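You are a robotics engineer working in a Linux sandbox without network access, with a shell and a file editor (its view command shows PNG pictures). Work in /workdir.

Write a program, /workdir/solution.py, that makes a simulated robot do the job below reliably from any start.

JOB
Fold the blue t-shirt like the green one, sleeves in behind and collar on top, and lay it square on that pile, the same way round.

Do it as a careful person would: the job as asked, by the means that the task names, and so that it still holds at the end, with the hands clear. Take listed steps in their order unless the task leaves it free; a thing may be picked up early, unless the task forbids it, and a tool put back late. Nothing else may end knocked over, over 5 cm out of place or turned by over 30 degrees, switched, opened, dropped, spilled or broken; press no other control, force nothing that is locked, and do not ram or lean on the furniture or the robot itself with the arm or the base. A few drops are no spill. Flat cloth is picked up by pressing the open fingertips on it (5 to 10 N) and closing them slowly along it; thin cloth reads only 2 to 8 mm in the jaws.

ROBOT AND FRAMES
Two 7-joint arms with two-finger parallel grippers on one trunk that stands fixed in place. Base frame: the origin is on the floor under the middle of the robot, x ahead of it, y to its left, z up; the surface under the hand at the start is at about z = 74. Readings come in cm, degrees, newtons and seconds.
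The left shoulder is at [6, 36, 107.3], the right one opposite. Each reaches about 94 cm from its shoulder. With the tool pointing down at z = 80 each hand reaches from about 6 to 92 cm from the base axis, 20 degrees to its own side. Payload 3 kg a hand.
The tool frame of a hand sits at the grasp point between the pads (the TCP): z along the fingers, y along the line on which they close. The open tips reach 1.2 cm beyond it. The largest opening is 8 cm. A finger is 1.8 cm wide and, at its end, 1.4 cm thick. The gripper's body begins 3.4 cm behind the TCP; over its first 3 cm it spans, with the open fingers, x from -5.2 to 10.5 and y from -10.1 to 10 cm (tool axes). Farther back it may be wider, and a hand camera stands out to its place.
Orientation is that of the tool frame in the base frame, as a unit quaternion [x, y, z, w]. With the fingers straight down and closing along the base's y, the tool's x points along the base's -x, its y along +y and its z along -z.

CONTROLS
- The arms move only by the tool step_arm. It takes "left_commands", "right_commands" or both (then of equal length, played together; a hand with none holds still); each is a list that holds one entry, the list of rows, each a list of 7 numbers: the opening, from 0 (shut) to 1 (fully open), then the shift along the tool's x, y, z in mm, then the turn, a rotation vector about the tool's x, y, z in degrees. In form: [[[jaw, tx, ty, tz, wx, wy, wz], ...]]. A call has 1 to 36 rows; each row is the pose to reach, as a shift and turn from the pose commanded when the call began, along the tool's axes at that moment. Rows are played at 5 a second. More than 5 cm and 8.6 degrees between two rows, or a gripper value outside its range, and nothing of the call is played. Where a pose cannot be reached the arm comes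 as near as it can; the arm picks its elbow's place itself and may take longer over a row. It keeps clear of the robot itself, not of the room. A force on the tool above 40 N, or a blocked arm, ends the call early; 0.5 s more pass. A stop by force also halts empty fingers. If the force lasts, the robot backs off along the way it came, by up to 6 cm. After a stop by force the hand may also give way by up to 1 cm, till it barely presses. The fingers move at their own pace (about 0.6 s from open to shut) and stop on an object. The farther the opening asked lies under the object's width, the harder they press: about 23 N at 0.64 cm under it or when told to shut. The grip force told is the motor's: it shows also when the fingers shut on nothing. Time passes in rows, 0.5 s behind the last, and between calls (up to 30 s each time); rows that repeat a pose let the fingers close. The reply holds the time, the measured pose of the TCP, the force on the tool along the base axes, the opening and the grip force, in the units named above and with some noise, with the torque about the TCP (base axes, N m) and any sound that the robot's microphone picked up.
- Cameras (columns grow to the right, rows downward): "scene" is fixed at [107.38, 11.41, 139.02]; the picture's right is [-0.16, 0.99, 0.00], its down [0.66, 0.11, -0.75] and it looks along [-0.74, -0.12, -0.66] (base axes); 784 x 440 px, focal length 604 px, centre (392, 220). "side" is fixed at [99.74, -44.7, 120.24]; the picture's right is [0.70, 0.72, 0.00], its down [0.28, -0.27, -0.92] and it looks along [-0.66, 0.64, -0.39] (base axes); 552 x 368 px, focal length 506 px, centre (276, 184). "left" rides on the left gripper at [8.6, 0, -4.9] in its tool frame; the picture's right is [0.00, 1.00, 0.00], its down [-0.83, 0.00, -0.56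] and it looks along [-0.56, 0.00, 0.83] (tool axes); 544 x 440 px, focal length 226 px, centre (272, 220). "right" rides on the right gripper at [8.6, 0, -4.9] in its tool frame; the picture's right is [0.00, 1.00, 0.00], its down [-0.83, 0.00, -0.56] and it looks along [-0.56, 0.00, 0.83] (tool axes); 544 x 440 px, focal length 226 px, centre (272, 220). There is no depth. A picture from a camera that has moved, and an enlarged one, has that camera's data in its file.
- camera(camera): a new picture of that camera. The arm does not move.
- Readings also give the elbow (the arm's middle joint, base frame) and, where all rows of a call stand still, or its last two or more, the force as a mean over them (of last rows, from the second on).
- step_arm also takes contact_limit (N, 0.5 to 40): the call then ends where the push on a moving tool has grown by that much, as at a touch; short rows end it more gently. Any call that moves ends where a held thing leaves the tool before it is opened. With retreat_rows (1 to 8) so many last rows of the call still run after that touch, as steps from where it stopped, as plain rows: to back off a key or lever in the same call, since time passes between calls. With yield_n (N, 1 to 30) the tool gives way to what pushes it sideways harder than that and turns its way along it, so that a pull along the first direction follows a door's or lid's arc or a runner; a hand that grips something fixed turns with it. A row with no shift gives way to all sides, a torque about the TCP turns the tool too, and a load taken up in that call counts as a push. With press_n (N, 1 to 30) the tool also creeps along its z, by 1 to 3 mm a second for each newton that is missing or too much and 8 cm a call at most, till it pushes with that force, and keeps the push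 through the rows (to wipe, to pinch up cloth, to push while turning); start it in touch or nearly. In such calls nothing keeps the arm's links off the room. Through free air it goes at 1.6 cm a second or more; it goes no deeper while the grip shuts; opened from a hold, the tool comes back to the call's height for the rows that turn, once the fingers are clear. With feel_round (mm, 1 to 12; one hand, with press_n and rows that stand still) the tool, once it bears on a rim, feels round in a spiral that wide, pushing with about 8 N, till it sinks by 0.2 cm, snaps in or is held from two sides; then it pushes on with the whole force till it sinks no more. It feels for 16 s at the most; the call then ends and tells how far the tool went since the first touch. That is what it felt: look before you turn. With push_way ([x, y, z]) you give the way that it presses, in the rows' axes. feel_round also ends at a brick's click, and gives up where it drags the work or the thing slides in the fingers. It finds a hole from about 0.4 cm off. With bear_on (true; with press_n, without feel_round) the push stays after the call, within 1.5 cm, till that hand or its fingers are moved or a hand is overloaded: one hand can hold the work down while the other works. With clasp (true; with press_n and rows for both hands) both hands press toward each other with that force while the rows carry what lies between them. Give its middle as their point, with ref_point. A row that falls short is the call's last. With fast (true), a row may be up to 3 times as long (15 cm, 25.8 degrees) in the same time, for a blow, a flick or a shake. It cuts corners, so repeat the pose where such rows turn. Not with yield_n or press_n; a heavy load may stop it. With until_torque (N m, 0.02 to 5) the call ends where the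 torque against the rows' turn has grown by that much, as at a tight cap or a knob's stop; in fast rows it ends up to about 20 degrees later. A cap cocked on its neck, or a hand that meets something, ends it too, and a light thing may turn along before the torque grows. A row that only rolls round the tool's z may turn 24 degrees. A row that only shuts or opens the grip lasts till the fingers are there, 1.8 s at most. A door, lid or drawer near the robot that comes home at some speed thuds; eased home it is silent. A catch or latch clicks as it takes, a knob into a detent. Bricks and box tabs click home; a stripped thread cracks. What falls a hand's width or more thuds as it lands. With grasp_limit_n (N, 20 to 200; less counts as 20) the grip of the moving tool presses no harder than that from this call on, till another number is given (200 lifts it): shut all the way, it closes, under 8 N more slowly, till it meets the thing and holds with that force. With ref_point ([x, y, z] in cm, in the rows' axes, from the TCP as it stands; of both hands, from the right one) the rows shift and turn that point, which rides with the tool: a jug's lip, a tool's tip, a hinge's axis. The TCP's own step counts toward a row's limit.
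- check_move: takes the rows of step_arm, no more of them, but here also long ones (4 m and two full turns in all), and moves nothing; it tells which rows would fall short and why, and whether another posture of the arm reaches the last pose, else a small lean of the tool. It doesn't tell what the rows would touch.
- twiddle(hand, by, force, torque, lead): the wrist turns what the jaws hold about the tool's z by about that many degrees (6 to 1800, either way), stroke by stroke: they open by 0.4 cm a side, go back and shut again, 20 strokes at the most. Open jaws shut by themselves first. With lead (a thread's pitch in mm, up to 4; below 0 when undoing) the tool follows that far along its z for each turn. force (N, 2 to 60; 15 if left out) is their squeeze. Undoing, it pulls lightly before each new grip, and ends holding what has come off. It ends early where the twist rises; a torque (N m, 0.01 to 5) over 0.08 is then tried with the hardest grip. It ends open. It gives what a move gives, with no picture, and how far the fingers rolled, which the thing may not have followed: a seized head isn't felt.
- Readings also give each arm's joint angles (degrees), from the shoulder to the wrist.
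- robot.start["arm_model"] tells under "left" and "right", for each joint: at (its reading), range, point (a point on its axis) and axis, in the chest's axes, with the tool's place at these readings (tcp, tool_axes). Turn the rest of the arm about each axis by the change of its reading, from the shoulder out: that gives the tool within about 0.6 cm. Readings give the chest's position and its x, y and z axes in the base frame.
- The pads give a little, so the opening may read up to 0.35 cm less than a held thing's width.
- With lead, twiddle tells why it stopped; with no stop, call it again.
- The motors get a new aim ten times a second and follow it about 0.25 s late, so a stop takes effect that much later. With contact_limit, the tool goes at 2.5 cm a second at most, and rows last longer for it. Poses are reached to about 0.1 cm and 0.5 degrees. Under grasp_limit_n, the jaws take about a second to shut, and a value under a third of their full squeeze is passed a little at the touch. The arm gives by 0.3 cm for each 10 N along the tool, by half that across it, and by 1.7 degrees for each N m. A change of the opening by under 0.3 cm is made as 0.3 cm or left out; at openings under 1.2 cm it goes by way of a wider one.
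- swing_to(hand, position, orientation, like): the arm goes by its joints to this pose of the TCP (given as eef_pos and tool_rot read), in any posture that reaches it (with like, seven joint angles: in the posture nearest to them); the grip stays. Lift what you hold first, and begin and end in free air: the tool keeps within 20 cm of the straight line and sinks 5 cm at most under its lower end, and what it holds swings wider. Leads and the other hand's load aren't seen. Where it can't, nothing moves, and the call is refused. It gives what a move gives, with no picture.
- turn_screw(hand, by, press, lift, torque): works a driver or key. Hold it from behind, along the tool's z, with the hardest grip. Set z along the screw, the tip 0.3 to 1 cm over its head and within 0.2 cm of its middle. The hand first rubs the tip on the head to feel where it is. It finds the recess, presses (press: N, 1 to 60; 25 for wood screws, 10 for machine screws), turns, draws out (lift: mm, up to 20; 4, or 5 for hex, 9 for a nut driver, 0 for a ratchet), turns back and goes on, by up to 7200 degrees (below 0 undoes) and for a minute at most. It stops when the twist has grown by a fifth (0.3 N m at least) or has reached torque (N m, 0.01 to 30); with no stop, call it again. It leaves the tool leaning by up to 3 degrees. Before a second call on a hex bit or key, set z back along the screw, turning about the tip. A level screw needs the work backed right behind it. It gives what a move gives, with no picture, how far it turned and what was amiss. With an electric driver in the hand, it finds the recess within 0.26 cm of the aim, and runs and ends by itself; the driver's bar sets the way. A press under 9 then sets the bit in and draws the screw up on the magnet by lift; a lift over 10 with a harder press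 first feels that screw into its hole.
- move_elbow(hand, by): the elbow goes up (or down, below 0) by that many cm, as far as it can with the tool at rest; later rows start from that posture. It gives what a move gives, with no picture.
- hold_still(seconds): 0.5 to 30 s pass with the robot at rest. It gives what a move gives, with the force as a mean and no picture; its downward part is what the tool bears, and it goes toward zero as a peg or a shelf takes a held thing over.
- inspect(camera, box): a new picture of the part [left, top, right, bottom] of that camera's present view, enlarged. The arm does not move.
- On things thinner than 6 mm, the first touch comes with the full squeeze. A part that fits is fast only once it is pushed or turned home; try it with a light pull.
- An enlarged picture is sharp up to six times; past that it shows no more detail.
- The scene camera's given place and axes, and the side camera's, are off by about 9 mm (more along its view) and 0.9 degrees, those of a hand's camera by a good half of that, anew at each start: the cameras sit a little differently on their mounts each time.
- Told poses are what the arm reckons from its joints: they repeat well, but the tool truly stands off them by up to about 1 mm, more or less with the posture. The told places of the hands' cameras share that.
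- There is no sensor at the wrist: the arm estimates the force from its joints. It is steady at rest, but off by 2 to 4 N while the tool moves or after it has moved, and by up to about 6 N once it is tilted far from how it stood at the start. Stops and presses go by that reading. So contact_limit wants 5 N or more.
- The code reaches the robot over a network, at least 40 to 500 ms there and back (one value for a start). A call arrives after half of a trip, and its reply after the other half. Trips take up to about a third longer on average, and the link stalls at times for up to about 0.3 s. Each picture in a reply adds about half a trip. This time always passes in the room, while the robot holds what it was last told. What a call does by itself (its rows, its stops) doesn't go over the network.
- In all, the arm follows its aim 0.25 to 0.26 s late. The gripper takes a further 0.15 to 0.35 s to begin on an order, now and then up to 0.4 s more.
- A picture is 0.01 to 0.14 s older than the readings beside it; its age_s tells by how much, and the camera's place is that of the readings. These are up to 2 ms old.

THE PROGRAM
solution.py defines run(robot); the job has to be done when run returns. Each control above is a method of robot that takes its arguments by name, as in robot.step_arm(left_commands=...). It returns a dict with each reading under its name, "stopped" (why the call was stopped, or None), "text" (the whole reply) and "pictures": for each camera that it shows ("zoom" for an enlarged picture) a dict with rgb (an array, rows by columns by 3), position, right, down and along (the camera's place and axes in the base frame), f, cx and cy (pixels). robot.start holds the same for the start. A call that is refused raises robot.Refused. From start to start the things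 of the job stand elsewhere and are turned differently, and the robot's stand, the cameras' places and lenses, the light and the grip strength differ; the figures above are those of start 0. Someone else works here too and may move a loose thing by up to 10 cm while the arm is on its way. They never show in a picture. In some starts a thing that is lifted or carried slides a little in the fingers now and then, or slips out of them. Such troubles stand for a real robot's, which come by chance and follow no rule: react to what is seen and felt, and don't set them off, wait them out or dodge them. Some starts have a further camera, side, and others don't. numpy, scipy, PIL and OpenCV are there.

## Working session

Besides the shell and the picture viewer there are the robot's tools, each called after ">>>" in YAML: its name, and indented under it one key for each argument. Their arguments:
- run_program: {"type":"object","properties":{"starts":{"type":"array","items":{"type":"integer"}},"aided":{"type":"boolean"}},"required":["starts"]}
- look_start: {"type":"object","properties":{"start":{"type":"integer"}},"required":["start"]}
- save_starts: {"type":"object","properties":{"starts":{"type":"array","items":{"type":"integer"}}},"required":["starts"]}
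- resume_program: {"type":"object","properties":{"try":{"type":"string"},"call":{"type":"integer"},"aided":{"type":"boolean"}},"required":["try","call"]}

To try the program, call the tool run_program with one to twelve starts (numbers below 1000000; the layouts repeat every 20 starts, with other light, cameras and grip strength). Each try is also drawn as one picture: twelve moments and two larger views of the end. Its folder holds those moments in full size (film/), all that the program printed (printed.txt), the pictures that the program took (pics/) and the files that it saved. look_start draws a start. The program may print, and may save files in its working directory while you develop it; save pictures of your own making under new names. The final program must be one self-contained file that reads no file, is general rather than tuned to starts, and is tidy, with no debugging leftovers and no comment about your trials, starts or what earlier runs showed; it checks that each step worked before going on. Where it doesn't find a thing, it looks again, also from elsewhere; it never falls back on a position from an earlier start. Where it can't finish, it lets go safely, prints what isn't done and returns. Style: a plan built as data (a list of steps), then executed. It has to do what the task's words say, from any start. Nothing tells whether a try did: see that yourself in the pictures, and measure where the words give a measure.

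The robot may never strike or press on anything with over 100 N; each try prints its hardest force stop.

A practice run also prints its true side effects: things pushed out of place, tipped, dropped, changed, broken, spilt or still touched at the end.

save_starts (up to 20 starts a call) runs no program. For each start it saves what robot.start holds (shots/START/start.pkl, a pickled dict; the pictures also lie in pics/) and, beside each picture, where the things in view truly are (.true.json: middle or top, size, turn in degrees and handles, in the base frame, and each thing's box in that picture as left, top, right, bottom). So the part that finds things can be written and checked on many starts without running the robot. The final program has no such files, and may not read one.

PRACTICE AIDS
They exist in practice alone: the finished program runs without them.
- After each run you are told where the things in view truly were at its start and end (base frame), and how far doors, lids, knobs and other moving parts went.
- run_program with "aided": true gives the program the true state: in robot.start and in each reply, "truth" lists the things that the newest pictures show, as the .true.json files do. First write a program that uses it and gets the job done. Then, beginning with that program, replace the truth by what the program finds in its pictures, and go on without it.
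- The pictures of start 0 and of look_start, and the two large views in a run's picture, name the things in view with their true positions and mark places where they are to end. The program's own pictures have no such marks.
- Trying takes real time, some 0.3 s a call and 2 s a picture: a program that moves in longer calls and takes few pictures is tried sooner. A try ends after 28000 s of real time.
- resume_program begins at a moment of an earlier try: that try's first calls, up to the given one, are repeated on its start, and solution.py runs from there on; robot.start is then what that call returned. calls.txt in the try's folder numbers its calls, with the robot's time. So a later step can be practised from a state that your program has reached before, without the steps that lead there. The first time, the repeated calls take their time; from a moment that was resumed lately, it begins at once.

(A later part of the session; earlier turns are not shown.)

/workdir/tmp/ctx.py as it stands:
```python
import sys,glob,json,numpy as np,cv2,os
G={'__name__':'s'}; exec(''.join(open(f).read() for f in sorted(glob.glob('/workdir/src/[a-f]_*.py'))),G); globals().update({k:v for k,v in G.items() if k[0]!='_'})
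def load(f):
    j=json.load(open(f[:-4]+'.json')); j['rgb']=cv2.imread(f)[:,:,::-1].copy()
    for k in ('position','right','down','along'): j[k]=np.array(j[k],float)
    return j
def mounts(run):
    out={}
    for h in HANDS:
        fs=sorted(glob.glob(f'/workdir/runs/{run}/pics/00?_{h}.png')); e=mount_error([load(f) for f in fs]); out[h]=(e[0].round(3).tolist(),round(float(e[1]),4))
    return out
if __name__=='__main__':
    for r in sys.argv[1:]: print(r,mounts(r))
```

```bash
cd /workdir && cat src/a_base.py
```

```text
"""Fold the blue t-shirt like the green one and leave it square on the pile.

Units are cm, degrees and newtons. Places on the table are complex numbers x + iy.
"""
from collections import namedtuple
from contextlib import suppress

import cv2
import numpy as np
from scipy import ndimage, optimize, stats
from scipy.spatial.transform import Rotation

HANDS = ("left", "right")
SIDE = {"left": 1, "right": -1}
OTHER = {"left": "right", "right": "left"}
SHOULDER = {"left": np.array([6.0, 36.0, 107.3]), "right": np.array([6.0, -36.0, 107.3])}
TABLE = 74.0
PILE_TOP = TABLE + 4.2
TOUCH = 1.6  # height of the TCP over a surface on which the fingertips rest
PINCH_REACH = 84.0  # how far from its shoulder a hand can pinch at the table
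UP = np.array([0.0, 0.0, 1.0])


class Failed(Exception):
    """A step did not do what it should."""


# ---------------------------------------------------------------- geometry

def cis(degrees):
    return np.exp(1j * np.radians(degrees))


def heading(vector):
    return np.degrees(np.angle(vector))


def wrap(degrees, period=360):
    return (degrees + period / 2) % period - period / 2


def at(place, z):
    return np.array([place.real, place.imag, z], float)


def flat(point):
    return complex(point[0], point[1])


Frame = namedtuple("Frame", "centre turn")


def world(frame, offset):
    return frame.centre + cis(frame.turn) * offset


def local(frame, place):
    return (place - frame.centre) / cis(frame.turn)


def tool(spin, lean=0.0, toward=None):
    """Fingers down, the camera opposite the heading spin, the tips leaning toward a heading."""
    toward = np.radians(spin if toward is None else toward)
    tilt = Rotation.from_rotvec(np.radians(lean) * np.array([np.sin(toward), -np.cos(toward), 0.0]))
    return tilt * Rotation.from_euler("z", spin, degrees=True) * Rotation.from_quat([0, 1, 0, 0])


def unwound(rots):
    """The rotation vectors of a series of rotations, without a jump at half a turn."""
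    turns = [np.zeros(3)]
    for rot in rots:
        short = rot.as_rotvec(degrees=True)
        long = short * (1 - 360 / max(np.linalg.norm(short), 1))
        turns.append(min(short, long, key=lambda turn: np.linalg.norm(turn - turns[-1])))
    return turns[1:]


def bearing(hand, place):
    return heading(place - flat(SHOULDER[hand]))


def distance(hand, places):
    return abs(places - flat(SHOULDER[hand]))


def spare_reach(hand, point, rot):
    """How much farther the wrist could be from the shoulder in this pose."""
    axis = rot.apply(UP)
    span = point - 20.7 * axis - SHOULDER[hand]
    along = span @ axis
    return 71.9 - np.hypot(np.linalg.norm(span - along * axis) - 8.8, along)


def within_reach(hand, point, rot, spare=2.0):
    """The orientation rot, leaned away from the shoulder as far as the point calls for."""
    away = np.radians(bearing(hand, flat(point)))
    axis = np.array([np.sin(away), -np.cos(away), 0.0])
    options = [Rotation.from_rotvec(np.radians(lean) * axis) * rot for lean in range(0, 72, 2)]
    return max(options, key=lambda option: min(spare_reach(hand, point, option), spare))


Way = namedtuple("Way", "point rot jaw", defaults=(None, None, None))


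def way(hand, place, z, rot, jaw=None):
    point = at(place, z)
    return Way(point, within_reach(hand, point, rot), jaw)


def radial(hand, place, z, lean=0.0, jaw=None):
    """A pose whose jaws close across the line from the shoulder."""
    return way(hand, place, z, tool(bearing(hand, place), lean), jaw)


# ---------------------------------------------------------------- the robot

class Rig:
    """Moves the hands through poses in the base frame and takes corrected pictures."""

    def __init__(self, robot):
        self.robot = robot
        self.state = robot.start
        self.aim = {hand: self.pose(hand) for hand in HANDS}
        self.jaw = {hand: 0.0 if self.width(hand) < 1.5 else min(self.width(hand) / 8, 1.0) for hand in HANDS}
        self.mount = {hand: (np.zeros(3), 0.0) for hand in HANDS}

    def pose(self, hand):
        return np.array(self.state[hand + "_eef_pos"], float), Rotation.from_quat(self.state[hand + "_tool_rot"])

    def point(self, hand):
        return self.pose(hand)[0]

    def width(self, hand):
        return self.state[hand + "_gripper_width"]

    def holds(self, hand):
        return self.jaw[hand] == 0 and self.width(hand) > 0.06

    def require_hold(self, *hands):
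        for hand in hands:
            if not self.holds(hand):
                raise Failed(f"the {hand} hand has no cloth")

    def ask(self, name, **arguments):
        try:
            return getattr(self.robot, name)(**arguments)
        except self.robot.Refused as refusal:
            raise Failed(f"{name} was refused: {refusal}") from None

    def call(self, name, **arguments):
        self.state = self.ask(name, **arguments)

    def rows(self, tracks):
        rows = {}
        for hand, track in tracks.items():
            point, rot = self.aim[hand]
            turns = unwound([rot.inv() * w.rot for w in track])
            rows[hand + "_commands"] = [[np.r_[w.jaw or 0, rot.inv().apply(w.point - point) * 10, turn].tolist()
                                         for w, turn in zip(track, turns)]]
        return rows

    def can_follow(self, ways):
        """Whether the hands could go through these waypoints."""
        try:
            return "short" not in self.robot.check_move(**self.rows(ways))["text"]
        except self.robot.Refused:
            return False

    def play(self, tracks, may_stop=False, **options):
        """Play one list of poses per hand, all of one length."""
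        for first in range(0, len(next(iter(tracks.values()))), 36):
            rows = self.rows({hand: track[first:first + 36] for hand, track in tracks.items()})
            self.call("step_arm", **rows, **options)
            stopped, worst = self.state["stopped"], 0.0
            for hand, track in tracks.items():
                last = track[first:first + 36][-1]
                miss = np.linalg.norm(self.point(hand) - last.point)
                worst = max(worst, miss)
                follows = not stopped and "press_n" not in options and miss < 0.8
                self.aim[hand] = (last.point, last.rot) if follows else self.pose(hand)
                if not stopped or self.jaw[hand] > 0:
                    self.jaw[hand] = last.jaw
            if stopped and may_stop:
                return
            if stopped:
                raise Failed(f"the arm was stopped: {stopped}")
            if worst > 2.5 and "press_n" not in options:
                raise Failed("a hand fell short of its pose")

    def move(self, ways, step=4.5, **options):
        """Go through each hand's waypoints, the hands keeping time with each other."""
        now = {hand: Way(*self.aim[hand], self.jaw[hand]) for hand in ways}
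        tracks = {hand: [] for hand in ways}
        for index in range(max(map(len, ways.values()))):
            goal = {}
            for hand, points in ways.items():
                given = points[min(index, len(points) - 1)]
                goal[hand] = Way(*(old if new is None else new for old, new in zip(now[hand], given)))
            turn = {hand: (now[hand].rot.inv() * goal[hand].rot).as_rotvec() for hand in ways}
            count = int(max(max(np.linalg.norm(goal[hand].point - now[hand].point) / step,
                                np.degrees(np.linalg.norm(turn[hand])) / 8) for hand in ways)) + 1
            for hand in ways:
                a, b = now[hand], goal[hand]
                tracks[hand] += [Way(a.point + (b.point - a.point) * t, a.rot * Rotation.from_rotvec(turn[hand] * t),
                                     a.jaw * (1 - t) + b.jaw * t) for t in np.arange(1, count + 1) / count]
            now = goal
        self.play(tracks, **options)

    def swing(self, hand, goal, outward=35):
        """Go to a pose in free air, in a posture with the elbow up and turned outward."""
        away = bearing(hand, flat(goal.point))
        inward = wrap(-SIDE[hand] * (heading(flat(goal.rot.apply([0, 1, 0]))) - 90 - away) - 40) + 40
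        like = [-SIDE[hand] * away - outward, 25, outward, 100, -20, 60, np.clip(15 - inward, -150, 150)]
        try:
            self.call("swing_to", hand=hand, position=goal.point.tolist(),
                      orientation=goal.rot.as_quat().tolist(), like=like)
        except Failed:
            self.move({hand: [goal]})
        self.aim[hand] = self.pose(hand)
        if self.state["stopped"]:
            raise Failed(f"the arm was stopped: {self.state['stopped']}")
        if goal.jaw is not None and abs(goal.jaw - self.jaw[hand]) > 0.01:
            self.move({hand: [Way(jaw=goal.jaw)]})

    def pinch(self, hands, opening, force):
        """Press the open fingertips on the cloth just beneath them and close them along it."""
        for jaws in ([opening] * 3 + [opening / 2, 0, 0], [0, 0], [0, 0]):
            self.play({hand: [Way(*self.aim[hand], jaw) for jaw in jaws] for hand in hands},
                      may_stop=True, press_n=force)
            if not self.state["stopped"]:
                return
        raise Failed(f"the pinch was stopped: {self.state['stopped']}")

    def picture(self, hand, around=None):
        """A picture of the hand's camera, enlarged to the given points if there are any."""
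        if around is None:
            return self.corrected(hand, self.ask("camera", camera=hand)["pictures"][hand])
        point, rot = self.pose(hand)
        lens = dict(position=point + rot.apply([8.6, 0, -4.9]), right=rot.apply([0, 1, 0]),
                    down=rot.apply([-0.83, 0, -0.56]), along=rot.apply([-0.56, 0, 0.83]), f=226, cx=272, cy=220)
        pixels = project(lens, np.array(around))
        box = np.clip(np.r_[pixels.min(0), pixels.max(0)], 0, [544, 440] * 2).astype(int).tolist()
        return self.corrected(hand, self.ask("inspect", camera=hand, box=box)["pictures"]["zoom"])

    def corrected(self, hand, picture):
        shift, roll = self.mount[hand]
        right, down, along = (np.array(picture[key], float) for key in ("right", "down", "along"))
        return dict(picture, position=picture["position"] + shift @ [right, down, along],
                    right=right + roll * down, down=down - roll * right, along=along)
```

```bash
cd /workdir && cat src/d_unfold.py
```

```text
# ---------------------------------------------------------------- the job

Grip = namedtuple("Grip", "place rot least", defaults=(0.08,))  # least: the width of enough cloth in the jaws

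# Where and how the shirt is spread. It is laid along the frame's x, from about 0 to length.
# alongside: that way runs along the table's edge, because the left hand reaches no farther in.
# lines: from where to where each hand lays the shirt in a line.
# lead_in: the path (x, height, lean) by which the stretched shirt first meets the table.
Bench = namedtuple("Bench", "frame length alongside view lines lead_in")


def bench_ahead(table, free_from, others):
    """For a table in front of the robot: the shirt is lowered before it and drawn up over the edge."""
    low = free_from + 26
    high = min(others[others > low - 15], default=low + 126) - 26
    frame = Frame(world(table, 1j * (np.clip(0, low, high) if low < high else (low + high) / 2)), table.turn)
    start = complex(14, max(free_from + 3, -19))
    lines = {"left": world(table, start + np.array([0, 55j])), "right": world(table, start + np.array([28j, 12j]))}
    return Bench(frame, 87 - abs(table.centre), False, world(frame, 19), lines,
                 [(10, 46, 30), (-5, 42, 25), (-7, 9, 10)])


def bench_alongside(table, free_from, others):
    """For a table off to the right: the shirt is touched down and laid along the edge, from right to left."""
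    nearest = local(table, flat(SHOULDER["left"])).imag
    end = min(others[others > nearest - 5], default=nearest + 10)
    frame = Frame(world(table, complex(18.3, end - 33.5)), table.turn + 84)
    start = max(free_from + 8, nearest - 46)
    lines = {"left": world(table, np.array([15 + 1j * max(start, nearest - 25), 13 + 1j * (nearest + 10)])),
             "right": world(table, np.array([39 + 1j * start, 6 + 1j * (nearest - 2)]))}
    return Bench(frame, 33, True, world(frame, 17 - 4j), lines,
                 [(10, 48, 10), (-8, 48, 10), (-8, 48, 10), (-8, 44, 10), (10, 23, 10)])


class Job:
    """What is known about the table, and the robot that works at it."""

    def __init__(self, robot):
        self.rig = Rig(robot)
        self.table = Frame(0, 0)  # on its near edge, pointing across it
        self.pile = None  # where the pile is
        self.home = None  # where it belongs, while it stands elsewhere
        self.others = np.zeros(0, complex)  # places taken by other things
        self.plan = None  # the latest view of the shirt
        self.collar = 0  # where its collar points on the bench: 0 or -180
        self.shirt = None  # how it lies, as the latest check found it
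        self.laid = 0  # the heading along which it was last laid out
        self.dropped = []  # where the hands last let go of it
        self.lead = None  # the place by which it has to be drawn out anew

    @property
    def bench(self):
        free_from = local(self.table, outline_points(self.pile, PILE)).imag.max()
        far_off = local(self.table, flat(SHOULDER["left"])).real < -62
        return (bench_alongside if far_off else bench_ahead)(self.table, free_from, local(self.table, self.others).imag)

    @property
    def corner_bench(self):
        """The bench for the shirt held by opposite corners: short as it then is, it can always cross the edge."""
        bench = self.bench
        if not bench.alongside:
            return bench
        return bench._replace(frame=Frame(self.beside(bench.frame.centre, -14.2 + 1.3j), self.table.turn + 50),
                              lead_in=[(10, 46, 30), (-5, 40, 25), (-7, 26, 15), (3, 9, 10)])

    @property
    def needs_turning(self):
        """Whether the shirt has to be turned right round on its way to the pile."""
        return self.collar != 0 and not self.bench.alongside

    def beside(self, place, offset):
        """A place shifted along the table's axes."""
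        return place + offset * cis(self.table.turn)

    def rest(self, hand):
        goal = radial(hand, self.beside(flat(SHOULDER[hand]), complex(38, SIDE[hand] * 6)), 106)
        if np.linalg.norm(self.rig.point(hand) - goal.point) > 2:
            self.rig.swing(hand, goal)

    def look(self, place, z=TABLE + 0.3, half=(22, 32)):
        """A plan of the table round a place, as the right hand sees it from above."""
        if not self.rig.holds("left"):
            self.rest("left")
        self.rig.swing("right", way("right", self.beside(place, -9), TABLE + 38, tool(self.table.turn, -10), 1.0))
        corners = [at(self.beside(place, complex(a * half[0], b * half[1])), z) for a in (-1, 1) for b in (-1, 1)]
        return Plan(self.rig.picture("right", corners), self.table, place, z, half)

    def locate_pile(self, near):
        for shift in (0, -12j, 12j):
            pile = find_pile(self.look(self.beside(near, shift), PILE_TOP - 0.2, (24, 26)))
            if pile is not None:
                self.pile = pile
                return
        raise Failed("the green shirt is not to be seen")

    def locate_shirt(self):
        """A plan that shows the whole of the blue shirt."""
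        for shift in (0, -20j, 15j, 0):
            view = local(self.table, self.bench.view) + shift
            plan = self.look(world(self.table, view), half=(26, 40))
            if plan.area(plan.shirt) < 100:
                continue
            middle = local(self.table, plan.places[plan.shirt].mean()).imag
            if abs(middle - view.imag) > 14:
                plan = self.look(world(self.table, complex(view.real, np.clip(middle, -45, 22))), half=(26, 40))
            if plan.area(plan.shirt) >= 100:
                return plan
        raise Failed("the blue shirt is not to be seen")

    def is_clear(self, point, rot):
        """Whether a hand in this pose keeps off the table, the pile and the other things."""
        body = hand_points(point, rot)
        for places, top in ((outline_points(self.pile, PILE), PILE_TOP + 0.3), (self.others, TABLE + 5.6)):
            low = body[body[:, 2] < top]
            if len(places) and len(low) and abs((low[:, 0] + 1j * low[:, 1])[:, None] - places).min() < 1.3:
                return False
        return body[:, 2].min() > TABLE - 0.5


def hand_points(point, rot):
    """Points on the underside of a hand: its body, its camera and its open fingertips."""
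    grid = [(x, y, -3.4) for x in (-4, 0, 4) for y in np.arange(-10, 11, 2.5)]
    grid += [(x, y, -3.4) for x in (7, 10.5) for y in (-2, 2)] + [(0, y, 1.2) for y in (-3.5, 0, 3.5)]
    return point + rot.apply(grid)


def together(stages):
    return {hand: [stage[hand] for stage in stages] for hand in stages[0]}


def survey(job):
    """Set the cameras right and find the table's edge, the pile and whatever else stands there."""
    rig, pictures = job.rig, {}
    for hand in HANDS:
        views = [rig.robot.start["pictures"][hand]]
        for place in (complex(57, SIDE[hand] * 24), complex(55, SIDE[hand] * 32)):
            rig.swing(hand, way(hand, place, TABLE + 40, tool(0, -10), 1.0))
            views.append(rig.ask("camera", camera=hand)["pictures"][hand])
            error = mount_error(views)
            if error is not None:
                rig.mount[hand] = error
                break
        pictures[hand] = rig.corrected(hand, views[-1])
    for hand in HANDS[::-1]:
        table = find_table(Plan(pictures[hand], Frame(0, 0), complex(64, SIDE[hand] * 22), TABLE, (32, 42)))
        if table is not None and local(table, flat(SHOULDER["right"])).real > -62:
            break
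    else:
        raise Failed("there is no table that the right hand reaches across")
    job.table, left_part, right_part = table, (68 + 22j) * cis(table.turn), (68 - 25j) * cis(table.turn)
    picture = pictures["left" if left_part.imag > 0 else "right"]
    job.others = find_others(Plan(picture, table, left_part, TABLE, (28, 42)))
    job.pile = find_pile(Plan(pictures["right"], table, right_part, PILE_TOP - 0.2, (28, 42)))
    if job.pile is None:
        job.locate_pile(job.beside(right_part, -10j))


# ---------------------------------------------------------------- pinching

def grips(job, plan, hand, miss, spins):
    """Ways to pinch the shirt with both fingertips on it, best first; miss rates places, spins maps spin to cost."""
    depth = plan.depth_in(plan.shirt & (plan.from_edge > 1.2))
    usable = (depth > 0.8) & (plan.from_edge > 3) & (distance(hand, plan.places) < PINCH_REACH)
    places = plan.places[::3, ::3][usable[::3, ::3]]
    misses, found = miss(places), []
    for spin, spin_cost in spins.items():
        support = np.min([plan.sample(depth, places + 2.8j * side * cis(spin)) for side in (1, -1)], 0)
        costs = misses + spin_cost + 3 * np.clip(1.2 - support, 0, None)
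        for index in np.argsort(costs)[:400:2]:
            point = at(places[index], TABLE + TOUCH)
            rots = (tool(spin, lean) for lean in (0, 10, 20))
            rot = next((rot for rot in rots if spare_reach(hand, point, rot) > 1), None)
            if rot is not None and job.is_clear(point, rot):
                found.append((costs[index], Grip(places[index], rot)))
                break
    if not found:
        raise Failed(f"the {hand} hand finds no place to pinch")
    return sorted(found, key=lambda option: option[0])


def spins_round(hand, place, wanted=None):
    """Spins that the wrist allows at a place, each with a cost for how far it is from the one wanted."""
    away = bearing(hand, place)
    spins = away - SIDE[hand] * np.arange(-60, 121, 15)
    return {spin: abs(spin - (away if wanted is None else wanted)) / (200 if wanted is None else 45) for spin in spins}


def take(job, spots, surface=TABLE, opening=0.55, force=7.5, hover=0.3):
    """Pinch and lift a little; a hand that caught too little cloth tries again, wider and firmer."""
    rig, open_spots = job.rig, dict(spots)
    rig.move({hand: [Way(at(spot.place, surface + 9), spot.rot, opening)] for hand, spot in spots.items()})
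    for share in (1, 1, 0.6):
        rig.move({hand: [Way(at(spot.place, surface + TOUCH + hover))] for hand, spot in open_spots.items()})
        rig.pinch(open_spots, opening, force)
        rig.move({hand: [Way(at(spot.place, surface + 5))] for hand, spot in open_spots.items()},
                 step=2.5, may_stop=True)
        open_spots = {hand: spot for hand, spot in spots.items() if rig.width(hand) < share * spot.least}
        if not open_spots:
            return
        opening, force, hover = opening + 0.07, min(force + 1, 9.5), hover + 0.6
        rig.move({hand: [Way(at(spot.place, surface + 3)), Way(jaw=opening), Way(at(spot.place, surface + 5))]
                  for hand, spot in open_spots.items()}, step=3)
    release(job, spots, surface + 3)
    raise Failed("the fingers did not catch the cloth")


def release(job, hands, z=None, jaw=0.5):
    """Let go, at the height z if one is given, and lift the hands off."""
    rig, ways = job.rig, {}
    job.dropped = [flat(rig.point(hand)) for hand in hands]
    for hand, place in zip(hands, job.dropped):
        height = z or rig.point(hand)[2]
        ways[hand] = [Way(at(place, height)), Way(jaw=jaw), way(hand, place, height + 10, rig.aim[hand][1])]
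    rig.move(ways, step=3)


def approach(job, spots):
    """Bring the hands over their spots, the right one first, since it is the one that looks."""
    for hand in sorted(spots, reverse=True):
        job.rig.swing(hand, way(hand, spots[hand].place, TABLE + 20, spots[hand].rot))


# ---------------------------------------------------------------- spreading

TWO_PARTS = 0.57  # jaws that read more than this hold more than the shirt's front and back
DIAGONAL = 42.7  # only a corner lies this far from the hand that holds the opposite one


def take_tip(job, plan, hand, tip):
    grip = grips(job, plan, hand, lambda places: abs(places - tip), spins_round(hand, tip))[0][1]
    if hand == "left":
        job.rest("right")
    approach(job, {hand: grip})
    take(job, {hand: grip}, hover=1.0)


def farthest(plan, origin):
    places = plan.places[plan.shirt & (plan.from_edge > -1)]
    if not len(places):
        raise Failed("the blue shirt is not to be seen")
    return places[abs(places - origin).argmax()]


def lay_in_line(job, hand):
    """Let the shirt hang from one hand and lay it in a line, by the end of which the hand stays."""
    rig, (start, end) = job.rig, job.bench.lines[hand]
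    here, rot = flat(rig.point(hand)), rig.aim[hand][1]
    rig.move({hand: [way(hand, here, max(TABLE + 22, rig.point(hand)[2]), rot),
                     radial(hand, start, TABLE + 56, 45), Way(), Way()]})
    rig.require_hold(hand)
    rig.move({hand: [radial(hand, end - 5 * cis(heading(end - start)), TABLE + 6), radial(hand, end, TABLE + 5)]})
    rig.require_hold(hand)


def take_single_corner(job, plan, hand, tip):
    """Pinch a tip; where two parts of the shirt come with it, try another corner."""
    avoid = job.dropped
    for tries_left in (2, 1, 0):
        take_tip(job, plan, hand, tip)
        if job.rig.width(hand) < TWO_PARTS or not tries_left:
            return
        release(job, [hand], TABLE + 3)
        avoid = avoid + [tip]
        plan = job.locate_shirt()
        tip = sharpest_corner(plan, hand, avoid)


def spin_across(bench, hand, turn):
    """The spin at which a hand's jaws close along a heading near the bench's."""
    return turn - 90 * (1 if bench.alongside else SIDE[hand])


def carry_stretched(job, bench, span, path, across=False, step=4.5):
    """Move both hands, span apart, along a path on a bench; across turns their jaws across the line between them."""
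    ways = {hand: [] for hand in HANDS}
    job.laid = turn = bench.frame.turn
    for along, height, lean in path:
        for hand in HANDS:
            place = world(bench.frame, complex(along, SIDE[hand] * span / 2))
            spin = spin_across(bench, hand, turn) if across else np.clip(bearing(hand, place), turn - 35, turn + 35)
            before_right_arm = hand == "left" and place.imag < -28 and height > 20
            rot = tool(spin, 40, -85) if before_right_arm else tool(spin, lean, turn if across else spin)
            ways[hand].append(way(hand, place, TABLE + height, rot))
    job.rig.move(ways, step)
    job.rig.require_hold(*HANDS)


def lay_forward(job, bench, span, path, across=False):
    """Draw the stretched shirt forward onto a bench: the face that trails comes to lie up."""
    first, *rest = bench.lead_in
    carry_stretched(job, bench, span, [first], across)
    carry_stretched(job, bench, span, rest + path, across)


def lay_backward(job, bench, span):
    """Touch the stretched shirt down at a bench's end and lay it back: its other face comes to lie up."""
    back = min(36, bench.length + 2)
    carry_stretched(job, bench, span, [(14, 47, 30), (back, 47, 45), (back, 47, 45)], True, 3.5)
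    carry_stretched(job, bench, span, [(back - 3, 42, 45), (back - 22, 22, 20), (back - 39, 4, 0)], True, 3)
    release(job, HANDS, jaw=0.6)


def set_down(job):
    rig = job.rig
    low = all(job.is_clear(rig.point(hand) - 3.5 * UP, rig.aim[hand][1]) for hand in HANDS)
    release(job, HANDS, TABLE + 3.5 if low else None, 0.6)


def draw_out(job):
    """Lay the shirt in a line by one end after the other until its ends are opposite corners; lay it out by these."""
    rig, plan, hand = job.rig, job.plan, "right" if job.bench.alongside else "left"
    if plan.area(plan.shirt & (distance(hand, plan.places) < PINCH_REACH)) < 60:
        take_tip(job, plan, OTHER[hand], plan.places[plan.shirt].mean())
        let_go(job)
        plan = job.locate_shirt()
    lead, job.lead = job.lead, None
    take_tip(job, plan, hand, lead or sharpest_corner(plan, hand, job.dropped))
    for enough in [DIAGONAL - 2 * bool(lead)] + [DIAGONAL] * 3 + [DIAGONAL - 1] * 2 + [DIAGONAL - 2] * 4:
        lay_in_line(job, hand)
        held = flat(rig.point(hand))
        if hand == "right":
            release(job, [hand])
        plan = job.look(job.beside(held, -36j)) if hand == "left" else job.locate_shirt()
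        tip = farthest(plan, held)
        if abs(tip - held) > enough:
            if hand == "right":
                take_tip(job, plan, "left", farthest(plan, tip))
                plan = job.look(tip)
                tip = farthest(plan, flat(rig.point("left")))
            take_tip(job, plan, "right", tip)
            lay_forward(job, job.corner_bench, abs(flat(rig.point("right") - rig.point("left"))), [(31, 7, 10)])
            set_down(job)
            return
        if hand == "left":
            release(job, [hand])
        take_single_corner(job, plan, hand, tip)
    raise Failed("the shirt stays tangled")


def upper_grips(job, plan, lay):
    """Where to pinch both shoulders or sleeves."""
    places, corners = plan.places[plan.depth_in(plan.shirt) > 2][::5], {}

    def miss(places, side):
        crowding = np.clip(24 - abs(places - corners[-side]), 0, None) if -side in corners else 0
        return upper_corner_misses(lay, places, side) + crowding

    for side in sorted((1, -1), key=lambda side: -np.count_nonzero(miss(places, side) < 3)):
        corners[side] = places[miss(places, side).argmin()]
    sides = dict(zip(HANDS, sorted(corners, key=lambda side: -corners[side].imag)))
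    slant = wrap(heading(corners[sides["left"]] - corners[sides["right"]]) - 90)
    options = {}
    for hand, side in sides.items():
        spins = spins_round(hand, corners[side], np.clip(slant - 12 * SIDE[hand], -60, 60))
        options[hand] = grips(job, plan, hand, lambda places, side=side: miss(places, side), spins)
    pairs = sorted(((a + b, left, right) for a, left in options["left"] for b, right in options["right"]),
                   key=lambda pair: pair[0])
    for cost, left, right in pairs:
        bodies = [hand_points(at(grip.place, 0), grip.rot) for grip in (left, right)]
        apart = np.linalg.norm(bodies[0][:, None] - bodies[1], axis=2).min() > 5 and abs(left.place - right.place) > 20
        if apart and cost < 17:
            return {"left": left, "right": right}
    raise Failed("an upper corner is covered")


def lay_by_shoulders(job):
    """Lay the shirt out by its upper corners, so that its lower half lies flat."""
    lay = job.shirt
    spots = upper_grips(job, job.plan, lay)
    layers = [np.ravel(lay.layers(np.array([grip.place]))) for grip in spots.values()]
    left, right = (points[off_shirt(points) < 0.6] for points in layers)
    approach(job, spots)
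    take(job, spots)
    lay_forward(job, job.bench, abs(left[:, None] - right).min(), [(min(33, job.bench.length), 7, 10)])
    set_down(job)


def cross_ways(bench, frame, along, z, half_span=13.4):
    """Poses of both hands on a line across a shirt, their jaws closing along the shirt."""
    line = Frame(world(frame, along), bench.frame.turn + wrap(frame.turn - bench.frame.turn, 180))
    return {hand: way(hand, world(line, 1j * half_span * SIDE[hand]), z, tool(spin_across(bench, hand, line.turn), 5))
            for hand in HANDS}


def lies_print_up(plan, hem):
    return np.count_nonzero(local(hem, plan.places[plan.print]).real < 27) >= 8


def shows_print(job):
    """Whether the print shows on the part of the held shirt that lies on the table."""
    plans = (Plan(job.rig.picture(hand), job.table, world(job.bench.frame, 14), TABLE, (16, 18)) for hand in HANDS)
    return any(plan.area(plan.print) > 6 for plan in plans)


def lay_by_hem(job):
    """Let the shirt hang from its hem, so that sleeves and collar fall out, and lay it down with the print up."""
    plan, hem, bench, spots = job.plan, job.shirt, job.bench, {}
    for hand, pose in cross_ways(bench, hem, 3.4, TABLE, 14).items():
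        spin = spin_across(bench, hand, hem.turn)
        spots[hand] = grips(job, plan, hand, lambda places, goal=flat(pose.point): abs(places - goal),
                            {spin + turn * SIDE[hand]: turn / 25 for turn in range(0, 81, 20)})[0][1]
    span = abs(spots["left"].place - spots["right"].place)
    approach(job, spots)
    take(job, spots)
    if not lies_print_up(plan, hem):
        end = min(35, bench.length)
        lay_forward(job, bench, span, [(end - 9, 8, 10), (end - 7, 17, 10)], across=True)
        if bench.alongside or shows_print(job):
            carry_stretched(job, bench, span, [(end, 7, 10)], across=True)
            set_down(job)
            job.collar = -180
            return
    lay_backward(job, bench, span)
    job.collar = 0


def see_shirt(job):
    job.plan = job.locate_shirt()


def change_hands(job, corner, why):
    """Have the shirt drawn out anew, so that the left hand gets a corner from the right one's side."""
    job.lead = corner
    raise Failed(why)


def see_corners(job):
    see_shirt(job)
    job.shirt, miss = fit_lay(job.plan, job.laid)
    if miss > 1.12 or 25 < abs(wrap(job.shirt.frame.turn - job.laid)) < 118:
        raise Failed("the shirt does not lie flat enough to tell its corners")
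    if job.bench.alongside and distance("left", job.shirt.place(SLEEVE_TIPS)).min() > PINCH_REACH + 3:
        change_hands(job, job.dropped[-1], "the left hand reaches neither sleeve")


def see_hem(job):
    see_shirt(job)
    job.shirt = find_hem(job.plan, job.bench.frame.turn)
    if job.shirt is None:
        raise Failed("the shirt's lower half does not lie flat")
    if job.bench.alongside and lies_print_up(job.plan, job.shirt):
        change_hands(job, job.dropped[-1], "the left hand would not reach the shirt's right side")


def see_body(job):
    see_shirt(job)
    if job.bench.alongside and job.plan.area(job.plan.print) < 5:
        change_hands(job, farthest(job.plan, job.dropped[0]), "the shirt lies with its back up")
    job.shirt = find_body(job.plan, job.bench.frame.turn + job.collar)
    if job.shirt is None:
        raise Failed("the shirt does not lie flat with its print up")
```

```bash
cd /workdir && cat src/c_model.py; python tmp/edges.py 046 045 044 2>&1 | cut -c1-200
```

```text
# ---------------------------------------------------------------- the shirt's shape
# A point of the shirt is its distance from the hem + i times its distance from the middle.

CUT = np.array([16j, 28.5 + 16j, 26 + 19.7j, 34.8 + 25.3j, 40.5 + 16j, 45 + 5.7j, 43.7 + 3j])
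CUT = np.r_[CUT, CUT[::-1].conj()]
RIM = np.concatenate([np.linspace(a, b, int(abs(b - a) / 3) + 1, endpoint=False)
                      for a, b in zip(CUT, np.roll(CUT, -1))])
SLEEVE_TIPS = CUT[[3, -4]]
PRINT = 23.3  # where the print begins


def cut_distances():
    inside = np.zeros((600, 600), np.uint8)
    cv2.fillPoly(inside, [np.round(np.c_[CUT.imag * 4 + 300, CUT.real * 4 + 200]).astype(np.int32)], 1)
    return (ndimage.distance_transform_edt(1 - inside) - ndimage.distance_transform_edt(inside)) / 4


CUT_DISTANCES = cut_distances()


def off_shirt(points):
    """How far points lie outside the flat shirt, below 0 inside."""
    return ndimage.map_coordinates(CUT_DISTANCES, [points.real * 4 + 200, points.imag * 4 + 300],
                                   order=1, mode="nearest")


def mirrored(crease, places):
    return world(crease, -np.conj(local(crease, places)))


class Lay(namedtuple("Lay", "frame crease")):
    """A flat shirt whose part beyond a crease is turned back; the crease's frame points outward."""

    def place(self, points):
        places = world(self.frame, points)
        return np.where(local(self.crease, places).real > 0, mirrored(self.crease, places), places)

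    def layers(self, places):
        return local(self.frame, places), local(self.frame, mirrored(self.crease, places))

    def off(self, places):
        return np.maximum(np.minimum(*map(off_shirt, self.layers(places))), local(self.crease, places).real)


def fit_lay(plan, laid):
    """The shirt, creased once on the side toward the heading laid, that best matches the outline, and its miss."""
    contour = max(cv2.findContours(plan.shirt.astype(np.uint8), cv2.RETR_EXTERNAL, cv2.CHAIN_APPROX_NONE)[0], key=len)
    hull = cv2.approxPolyDP(cv2.convexHull(contour), 8, True)[:, 0]
    hull, rim = plan.places[hull[:, 1], hull[:, 0]], plan.places[contour[::12, 0, 1], contour[::12, 0, 0]]
    centre, floor = plan.places[plan.shirt].mean(), np.where(local(plan.table, rim).real > 1, -np.inf, 0)
    past_edge = plan.from_edge < 1
    hanging = past_edge & ndimage.binary_dilation((plan.shirt & past_edge).any(0), iterations=10)
    beyond = np.clip(-plan.depth_in(plan.shirt | hanging), 0, None)

    def build(x, y, turn, offset, toward):
        return Lay(Frame(x + 1j * y - 24 * cis(turn), turn), Frame(centre + offset * cis(toward), toward))

    def misses(values):
        lay = build(*values)
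        return np.concatenate([np.maximum(lay.off(rim), floor), plan.sample(beyond, lay.place(RIM))], -1)

    def cost(miss):
        return np.log1p(miss ** 2).mean(-1)

    steps = np.arange(-15, 16, 3.0)
    x, y, turn = (grid.reshape(-1, 1) for grid in np.meshgrid(steps + centre.real, steps + centre.imag,
                                                              np.arange(-180, 180, 8.0)))
    sides = hull - np.roll(hull, 1)
    normals = 1j * sides * np.sign(((hull - centre) / (1j * sides)).real)
    far = (normals / cis(laid)).real.argmax()
    toward = heading(normals[far])
    crease = [((hull[far] - centre) / cis(toward)).real - 1.5, toward]
    fits = [optimize.least_squares(misses, [x[i, 0], y[i, 0], turn[i, 0], *crease],
                                   loss="cauchy", x_scale=[1, 1, 3, 1, 3], max_nfev=25)
            for i in np.argsort(cost(misses([x, y, turn, *crease]) / 2))[:72:3]]
    best = min(fits, key=lambda fit: fit.cost)
    lay = build(*best.x)
    if local(lay.crease, world(lay.frame, 24)).real > 0:
        turn = wrap(2 * lay.crease.turn + 180 - lay.frame.turn)
        lay = Lay(Frame(mirrored(lay.crease, lay.frame.centre), turn), lay.crease)
    return Lay(Frame(lay.frame.centre, wrap(lay.frame.turn)), lay.crease), np.minimum(abs(best.fun), 4).mean()


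def upper_corner_misses(lay, places, side):
    """For each place, how far the cloth that a pinch there would catch is from a shoulder and its sleeve."""
    seam = np.linspace(complex(38.5, 14 * side), complex(35, 21 * side), 8)
    extra = 0.12 * abs(np.arange(8) - 4)
    layers = lay.layers(places)
    outside = [off_shirt(points) for points in layers]
    misses = [((abs(points[:, None] - seam) + extra).min(1)) * np.clip(2.5 - off, 0, 1)
              for points, off in zip(layers, outside)]
    return np.where(np.minimum(*outside) < 0.5, np.maximum(*misses), 99)


def find_sides(plan, waist, spread, slack):
    """The frame midway between the straight sides of a flat body, seen from a frame at its waist, or None."""
    (left, left_stray), (right, right_stray) = (
        outline(plan, waist.centre, waist.turn + 90 * side, spread) for side in (1, -1))
    turns = wrap(np.array([left.turn - 90, right.turn + 90]) - waist.turn)
    width = abs(left.centre - right.centre)
    if max(abs(width - 31.5) / 3, max(left_stray, right_stray) / 0.9, np.ptp(turns) / 13) > slack:
        return None
    return Frame((left.centre + right.centre) / 2, waist.turn + turns.mean())


def find_hem(plan, turn):
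    """The frame at the middle of the hem of a spread shirt whose collar points about to a heading, or None."""
    if plan.area(plan.shirt) < 900:
        return None
    places = plan.places[plan.shirt & (plan.from_edge > 0)]
    along = (places / cis(turn)).real
    for waist in (13, 10, 16):
        middle = find_sides(plan, Frame(places[abs(along - along.min() - waist) < 1].mean(), turn), 5, 1.5)
        if middle is not None:
            hem, stray = outline(plan, middle.centre, middle.turn + 180, 10)
            if abs(wrap(hem.turn - middle.turn - 180)) < 20 and stray < 1:
                return Frame(hem.centre, middle.turn)
    return None


def find_body(plan, turn):
    """The frame at the middle of the hem of a flat shirt that shows its print, told by the print's tip, or None."""
    if plan.area(plan.print) < 25:
        return None
    spots = plan.places[plan.print]
    middle = Frame(spots.mean(), turn)
    for _ in range(2):
        tip = np.percentile(local(middle, spots).real, 0.5)
        on_table = local(plan.table, world(middle, tip - np.arange(1, 15, 0.25))).real > 0
        spread = max(7 * on_table.mean(), 2.5)
        middle = find_sides(plan, Frame(world(middle, tip + 1.5 - spread), middle.turn), spread, 1.0)
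        if middle is None:
            return None
    spots = local(middle, spots)
    tip, top = np.percentile(spots.real, [0.5, 99.5])
    if abs(spots.imag.mean()) > 2.2 or spots.real.mean() < (tip + top) / 2:
        return None
    return Frame(world(middle, tip - PRINT), middle.turn)


def find_half(plan, turn):
    """The frame at the middle of the cross fold of a shirt that is folded in half, or None."""
    if plan.area(plan.print) < 25:
        return None
    fold, stray = outline(plan, plan.places[plan.print].mean(), turn + 180, 12)
    frame = Frame(fold.centre, turn + wrap(fold.turn - 180 - turn))
    length = np.percentile(local(frame, plan.places[plan.shirt]).real, 99.9)
    if stray > 1.0 or abs(frame.turn - turn) > 20 or not 20.5 < length < 25.2:
        return None
    return frame


def pleats(plan, box):
    """The area of the dark lines on a folded shirt, away from its collar."""
    bright = np.log(cv2.GaussianBlur(plan.rgb.astype(np.float32).sum(2), (0, 0), 0.8) + 10)
    lines = cv2.morphologyEx(bright, cv2.MORPH_BLACKHAT, np.ones((9, 9))) > 0.14
    plain = (plan.depth_in(plan.shirt) > 0.8) & (plan.depth_in(plan.masks["blue"]) > 0.3)
    return plan.area(lines & plain & (abs(plan.places - world(box.frame, box.length / 2)) > 7.5))


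def fold_faults(plan, pile):
    """In what ways the folded shirt differs from the pile that it lies on."""
    if plan.area(plan.print) < 25:
        return ["its front does not show"]
    places = plan.places[plan.shirt]
    box = fit_box(places, pile.turn)
    on_pile, on_box = local(pile, places), local(box.frame, places)
    edges = np.r_[np.percentile(on_pile.real, [0.1, 99.9]), np.percentile(on_pile.imag, [0.1, 99.9])]
    outside = np.maximum(abs(on_box.real) - box.length / 2, abs(on_box.imag) - box.width / 2)
    bare = plan.masks["green"] & (plan.depth_in(plan.shirt) < -3)
    measures = {"the green one lies bare": plan.area(bare) / 12,
                "it is turned": abs(box.frame.turn - pile.turn) / 7,
                "its edges are off": abs(abs(edges) - np.repeat([PILE.real, PILE.imag], 2) / 2).max() / 2.4,
                "its size is off": abs(np.diff(edges)[::2] - [PILE.real, PILE.imag]).max() / 2.4,
                "it has a pleat": pleats(plan, box) / 2.4,
                "something sticks out": np.percentile(outside, 99.9) / 1.8,
                "its front is off the middle": abs(local(box.frame, plan.places[plan.print]).imag.mean()) / 2.0}
    return [fault for fault, share in measures.items() if share > 1]
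046_start300 half 0 pile (68.7-26.3j) -7.434074296380828 fold,collar,right,left [-0.1 -0.9 -0.1  0.3] turn 0.9 box (-0.6+0.1j) 21.6x19.0 print -0.4 pleat 0.0 []
046_start301 half 0 pile (67.4-24j) 0.9944003080280623 fold,collar,right,left [ 0.8 -0.2 -0.1 -0.8] turn -2.2 box -0.3j 21.0x17.7 print -0.4 pleat 0.8 []
046_start302 half 0 pile (70.7-25.8j) -7.659798801087035 fold,collar,right,left [ 0.5  0.   0.4 -0.5] turn -1.3 box (-0.2-0j) 21.4x17.7 print -0.1 pleat 0.8 []
046_start303 half 0 pile (74.2-23.9j) -7.775876475445983 fold,collar,right,left [ 0.7 -0.4 -1.2 -0.7] turn -6.1 box (0.2-0.6j) 20.6x18.6 print -0.7 pleat 1.4 []
046_start304 half 0 pile (70.8-24.9j) -7.463113215796852 fold,collar,right,left [ 0.7 -0.  -0.1  0.4] turn -5.8 box (0.3+0.3j) 20.6x18.8 print -1.4 pleat 0.0 []
046_start305 half -180 pile (66.9-16.4j) -1.8897409455174454 fold,collar,right,left [ 1.2  0.4 -0.3  1. ] turn -2.7 box (0.7+0.3j) 21.3x19.4 print -0.9 pleat 0.0 []
046_start306 half -180 pile (70.6-24.6j) -6.550151271233233 fold,collar,right,left [1.6 0.6 0.  0.4] turn -1.4 box (0.8+0.4j) 21.3x18.4 print -0.1 pleat 0.0 []
046_start307 half 0 pile (70.1-26j) -7.800056318110251 fold,collar,right,left [ 0.5 -1.5  0.6 -1.3] turn 0.5 box (-0.7-0.3j) 20.1x16.6 print 0.5 pleat 0.0 []
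046_start308 half -180 pile (72.6-24j) -7.074530055411131 fold,collar,right,left [ 1.1  1.  -0.5 -0.4] turn -5.1 box (0.8-0.2j) 21.1x18.3 print -1.1 pleat 1.0 []
046_start309 half 0 pile (71.3-24j) -7.432492005443535 fold,collar,right,left [ 0.6 -0.2 -0.2 -0.4] turn -4.2 box (0.2-0.1j) 20.9x18.3 print -0.1 pleat 0.0 []
046_start310 half -180 pile (74.5-22.2j) -7.706675889717104 fold,collar,right,left [ 1.3  0.4 -0.4  0.4] turn -2.4 box (0.6+0.2j) 21.0x19.0 print -0.7 pleat 0.6 []
046_start311 half -135 pile (39.3-52.7j) -52.75742883272147 fold,collar,right,left [ 0.6  0.4 -0.7 -0.1] turn -1.1 box (0.2-0.4j) 21.9x18.8 print -0.0 pleat 1.7 []
045_start103 half 0 pile (73.5-22.4j) -7.002159759946892 fold,collar,right,left [ 0.1 -1.1 -0.6 -0.8] turn 3.0 box (-0.7-0.8j) 20.5x18.3 print -0.5 pleat 0.0 []
045_start109 half -180 pile (71-25.1j) -6.696605226368007 fold,collar,right,left [ 0.2 -0.4 -1.1 -0.2] turn 5.4 box (-0.4-0.8j) 20.6x18.9 print -0.9 pleat 0.1 []
045_start110 half 0 pile (73.3-23.4j) -6.726069351346126 fold,collar,right,left [ 0.3 -0.5 -0.8 -0.8] turn 3.1 box (-0.5-0.8j) 21.0x18.3 print -0.7 pleat 0.0 []
045_start112 half 0 pile (72.1-24.7j) -6.901767157718098 fold,collar,right,left [ 0.7 -1.  -1.2 -1. ] turn 1.8 box (-0.3-1.2j) 20.7x18.7 print 0.1 pleat 0.7 []
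045_start115 half -180 pile (73.4-22.4j) -7.013447801723004 fold,collar,right,left [-0.5 -1.1 -1.  -0.4] turn 4.1 box (-1.2-0.8j) 20.8x18.9 print -0.5 pleat 0.0 []
045_start116 half 0 pile (69.4-25.4j) -7.734264194484439 fold,collar,right,left [-0.1 -1.3 -0.9 -0.1] turn 3.3 box (-0.9-0.6j) 20.7x19.0 print -0.9 pleat 0.1 []
045_start119 half -180 pile (67-27.1j) -7.436097812182638 fold,collar,right,left [ 1.1  0.6 -1.4 -0.9] turn 0.7 box (0.5-1.3j) 21.4x18.8 print -0.7 pleat 0.0 []
045_start131 half -135 pile (39.3-52.9j) -52.31814117395203 fold,collar,right,left [-0.8 -1.7 -1.1 -2. ] turn 3.6 box (-1.3-1.9j) 21.0x17.2 print 0.3 pleat 0.0 []
045_start151 half -135 pile (42.1-51.6j) -53.492781013268285 fold,collar,right,left [-0.1 -2.4 -0.8 -1.3] turn 2.6 box (-1.5-1.4j) 20.0x17.6 print 0.5 pleat 0.8 ['its edges are off']
mean [ 0.5  -0.44 -0.53 -0.45 -0.15] sd [0.59 0.86 0.54 0.68 3.36] 21
```

```bash
cd /workdir && diff -r src_045 src_046; python tmp/edges.py 042 043 036 2>&1 | cut -c1-170
```

```text
diff -r src_045/a_base.py src_046/a_base.py
144c144
<     def call(self, name, **arguments):
---
>     def ask(self, name, **arguments):
146c146
<             self.state = getattr(self.robot, name)(**arguments)
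---
>             return getattr(self.robot, name)(**arguments)
149a150,152
>     def call(self, name, **arguments):
>         self.state = self.ask(name, **arguments)
> 
234c237
<             return self.corrected(hand, self.robot.camera(camera=hand)["pictures"][hand])
---
>             return self.corrected(hand, self.ask("camera", camera=hand)["pictures"][hand])
240c243
<         return self.corrected(hand, self.robot.inspect(camera=hand, box=box)["pictures"]["zoom"])
---
>         return self.corrected(hand, self.ask("inspect", camera=hand, box=box)["pictures"]["zoom"])
diff -r src_045/b_see.py src_046/b_see.py
92,98c92,95
<     def spread(angle):
<         spot = places / cis(angle)
<         return np.percentile(spot.real, [3, 97]), np.percentile(spot.imag, [3, 97])
< 
<     for span, count in ((42, 29), (3, 13)):
<         turn = min(turn + np.linspace(-span, span, count), key=lambda a: np.ptp(spread(a), axis=1).prod())
<     along, across = spread(turn)
---
>     corners = heading(np.mean((places - places.mean()) ** 4)) / 4
>     turn += wrap(corners + 45 - turn, 90)
>     spots = places / cis(turn)
>     along, across = np.percentile([spots.real, spots.imag], [3, 97], axis=1).T
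diff -r src_045/c_model.py src_046/c_model.py
170c170
<     edges = np.r_[np.percentile(on_pile.real, [0.3, 99.7]), np.percentile(on_pile.imag, [0.3, 99.7])]
---
>     edges = np.r_[np.percentile(on_pile.real, [0.1, 99.9]), np.percentile(on_pile.imag, [0.1, 99.9])]
diff -r src_045/d_unfold.py src_046/d_unfold.py
67a68,72
>     @property
>     def needs_turning(self):
>         """Whether the shirt has to be turned right round on its way to the pile."""
>         return self.collar != 0 and not self.bench.alongside
> 
101c106,108
<             if abs(middle - view.imag) < 14:
---
>             if abs(middle - view.imag) > 14:
>                 plan = self.look(world(self.table, complex(view.real, np.clip(middle, -45, 22))), half=(26, 40))
>             if plan.area(plan.shirt) >= 100:
103d109
<             return self.look(world(self.table, complex(view.real, np.clip(middle, -45, 22))), half=(26, 40))
134c140
<             views.append(rig.robot.camera(camera=hand)["pictures"][hand])
---
>             views.append(rig.ask("camera", camera=hand)["pictures"][hand])
diff -r src_045/f_fold.py src_046/f_fold.py
136c136
<     far = "left" if job.collar and not job.bench.alongside else "right"
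---
>     far = "left" if job.needs_turning else "right"
159c159,160
<     pile = Frame(world(job.pile, -0.1 if job.collar else 0.4), job.pile.turn)
---
>     allowance = complex(0.2 if job.needs_turning else 0.9, 0.8)  # the cloth is drawn after the hands as it settles
>     pile = Frame(world(job.pile, allowance), job.pile.turn - 2.5)
269c270
< SETBACKS = 16
---
> SETBACKS = 18
042_start51 half -135 pile (42.6-51.8j) -53.192820155837154 fold,collar,right,left [ 0.3 -0.9 -0.4 -0.5] turn 0.8 box (-0.4-0.4j) 21.0x18.4 print -0.3 pleat 0.2 []
042_start71 half -135 pile (40.4-53.1j) -53.877489035334605 fold,collar,right,left [ 0.1 -1.1 -1.1 -1. ] turn 0.3 box (-0.7-1j) 20.7x18.5 print -0.2 pleat 3.8 ['it has a 
042_start81 half 0 pile (68.1-24.2j) -0.6554732519788047 fold,collar,right,left [ 0.4 -1.9 -0.1 -2.5] turn -0.3 box (-0.9-1.3j) 20.1x16.1 print 0.2 pleat 1.8 ['its edges 
042_start81 half 0 pile (69.5-25j) -6.198245140823133 fold,collar,right,left [ 0.2 -1.5 -0.6 -0.9] turn -1.4 box (-1-0.7j) 20.1x18.3 print -0.9 pleat 5.6 ['it has a pleat
042_start83 half 0 pile (73.8-23.1j) -7.510399289311749 fold,collar,right,left [-0.4 -0.7 -0.4 -0.1] turn 2.7 box (-0.7-0.2j) 21.2x19.0 print -1.0 pleat 0.0 []
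042_start89 half -180 pile (75.7-22.6j) -7.139578183122225 fold,collar,right,left [ 1.4  0.9 -0.7 -1.4] turn 2.1 box (1.2-1.1j) 21.1x17.4 print 0.3 pleat 0.8 []
042_start90 half -180 pile (73.5-23j) -7.524334924724485 fold,collar,right,left [-0.8 -0.5 -0.9 -0.8] turn 6.8 box (-0.6-0.6j) 20.9x18.6 print 0.0 pleat 0.7 []
042_start95 half -180 pile (75.1-21.9j) -7.367729682908532 fold,collar,right,left [ 2.4  1.9 -0.3 -1. ] turn 2.9 box (1.8-0.7j) 21.5x17.9 print -0.0 pleat 0.0 []
042_start98 half 0 pile (68.1-26.1j) -5.486388440899617 fold,collar,right,left [ 0.9 -0.7  0.3 -0.9] turn 3.9 box (-0.2-0.2j) 19.9x17.2 print -0.1 pleat 0.3 []
042_start99 half 0 pile (67.7-28.2j) -6.933296206660259 fold,collar,right,left [ 0.5 -0.8  0.1 -1.9] turn -1.7 box (-0.6-0.8j) 20.6x16.7 print 0.7 pleat 0.0 []
036_start60 half 0 pile (68.1-26.4j) -7.468707140683108 fold,collar,right,left [ 0.4 -0.2 -0.4 -1.6] turn 0.4 box (-0.2-1.1j) 21.5x17.4 print 0.1 pleat 0.0 []
036_start61 half 0 pile (66.9-24j) 0.9130293836111179 fold,collar,right,left [ 0.6  0.8 -0.8 -1.8] turn -3.3 box (0.3-1.3j) 21.8x17.7 print -0.3 pleat 0.0 []
036_start62 half 0 pile (70.4-25.5j) -6.976530389089277 fold,collar,right,left [-0.3 -0.8 -0.3 -1.2] turn 3.9 box (-0.6-0.8j) 21.1x17.9 print 0.2 pleat 0.1 []
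036_start63 half -180 pile (73.2-23.1j) -7.303681665682831 fold,collar,right,left [ 0.7 -0.5 -0.5 -0.5] turn 1.3 box (-0.2-0.6j) 20.4x18.5 print -0.2 pleat 3.4 ['it has a
036_start64 half 0 pile (70.1-26.3j) -7.217394316460414 fold,collar,right,left [ 0.9 -0.1 -0.5 -1.5] turn -1.8 box (-0-1j) 20.9x17.6 print 0.1 pleat 0.0 []
036_start65 half -180 pile (66.9-16.3j) -1.3745311998227407 fold,collar,right,left [ 0.1  0.3 -0.1  0.1] turn 5.0 box (-0.1+0j) 21.6x18.9 print 0.1 pleat 1.7 []
036_start66 half 0 pile (70.2-25.2j) -6.7636054246317485 fold,collar,right,left [ 0.3 -0.9  0.2 -1.9] turn 0.4 box (-0.5-0.8j) 20.9x16.5 print 0.0 pleat 0.0 []
036_start67 half 0 pile (69.6-26.2j) -7.8479163195029855 fold,collar,right,left [-0.2 -0.9 -1.  -1.9] turn 3.6 box (-0.6-1.5j) 21.1x17.8 print 0.5 pleat 0.3 []
036_start69 half 0 pile (74.4-22.6j) -8.71665892647573 fold,collar,right,left [ 0.4 -1.1 -0.1 -1.2] turn 2.6 box (-0.7-0.6j) 20.0x17.5 print -0.7 pleat 0.3 []
036_start70 half -180 pile (74.3-23j) -6.563792307616552 fold,collar,right,left [ 0.7 -0.1 -1.9 -1.9] turn -4.6 box -1.7j 20.7x18.0 print -1.0 pleat 3.4 ['it has a pleat'
036_start72 half 0 pile (71.8-23.6j) -6.943991673132416 fold,collar,right,left [ 1.1 -0.1  0.4 -1.3] turn -0.9 box (0.3-0.4j) 21.0x17.0 print 0.3 pleat 0.0 []
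036_start79 half -180 pile (67.7-27.3j) -7.445175039785823 fold,collar,right,left [ 1.3  0.1 -0.9 -1.2] turn -1.2 box (0.4-1.1j) 20.9x18.0 print -0.4 pleat 0.0 []
mean [ 0.5  -0.4  -0.46 -1.22  0.97] sd [0.67 0.83 0.52 0.62 2.74] 22
```

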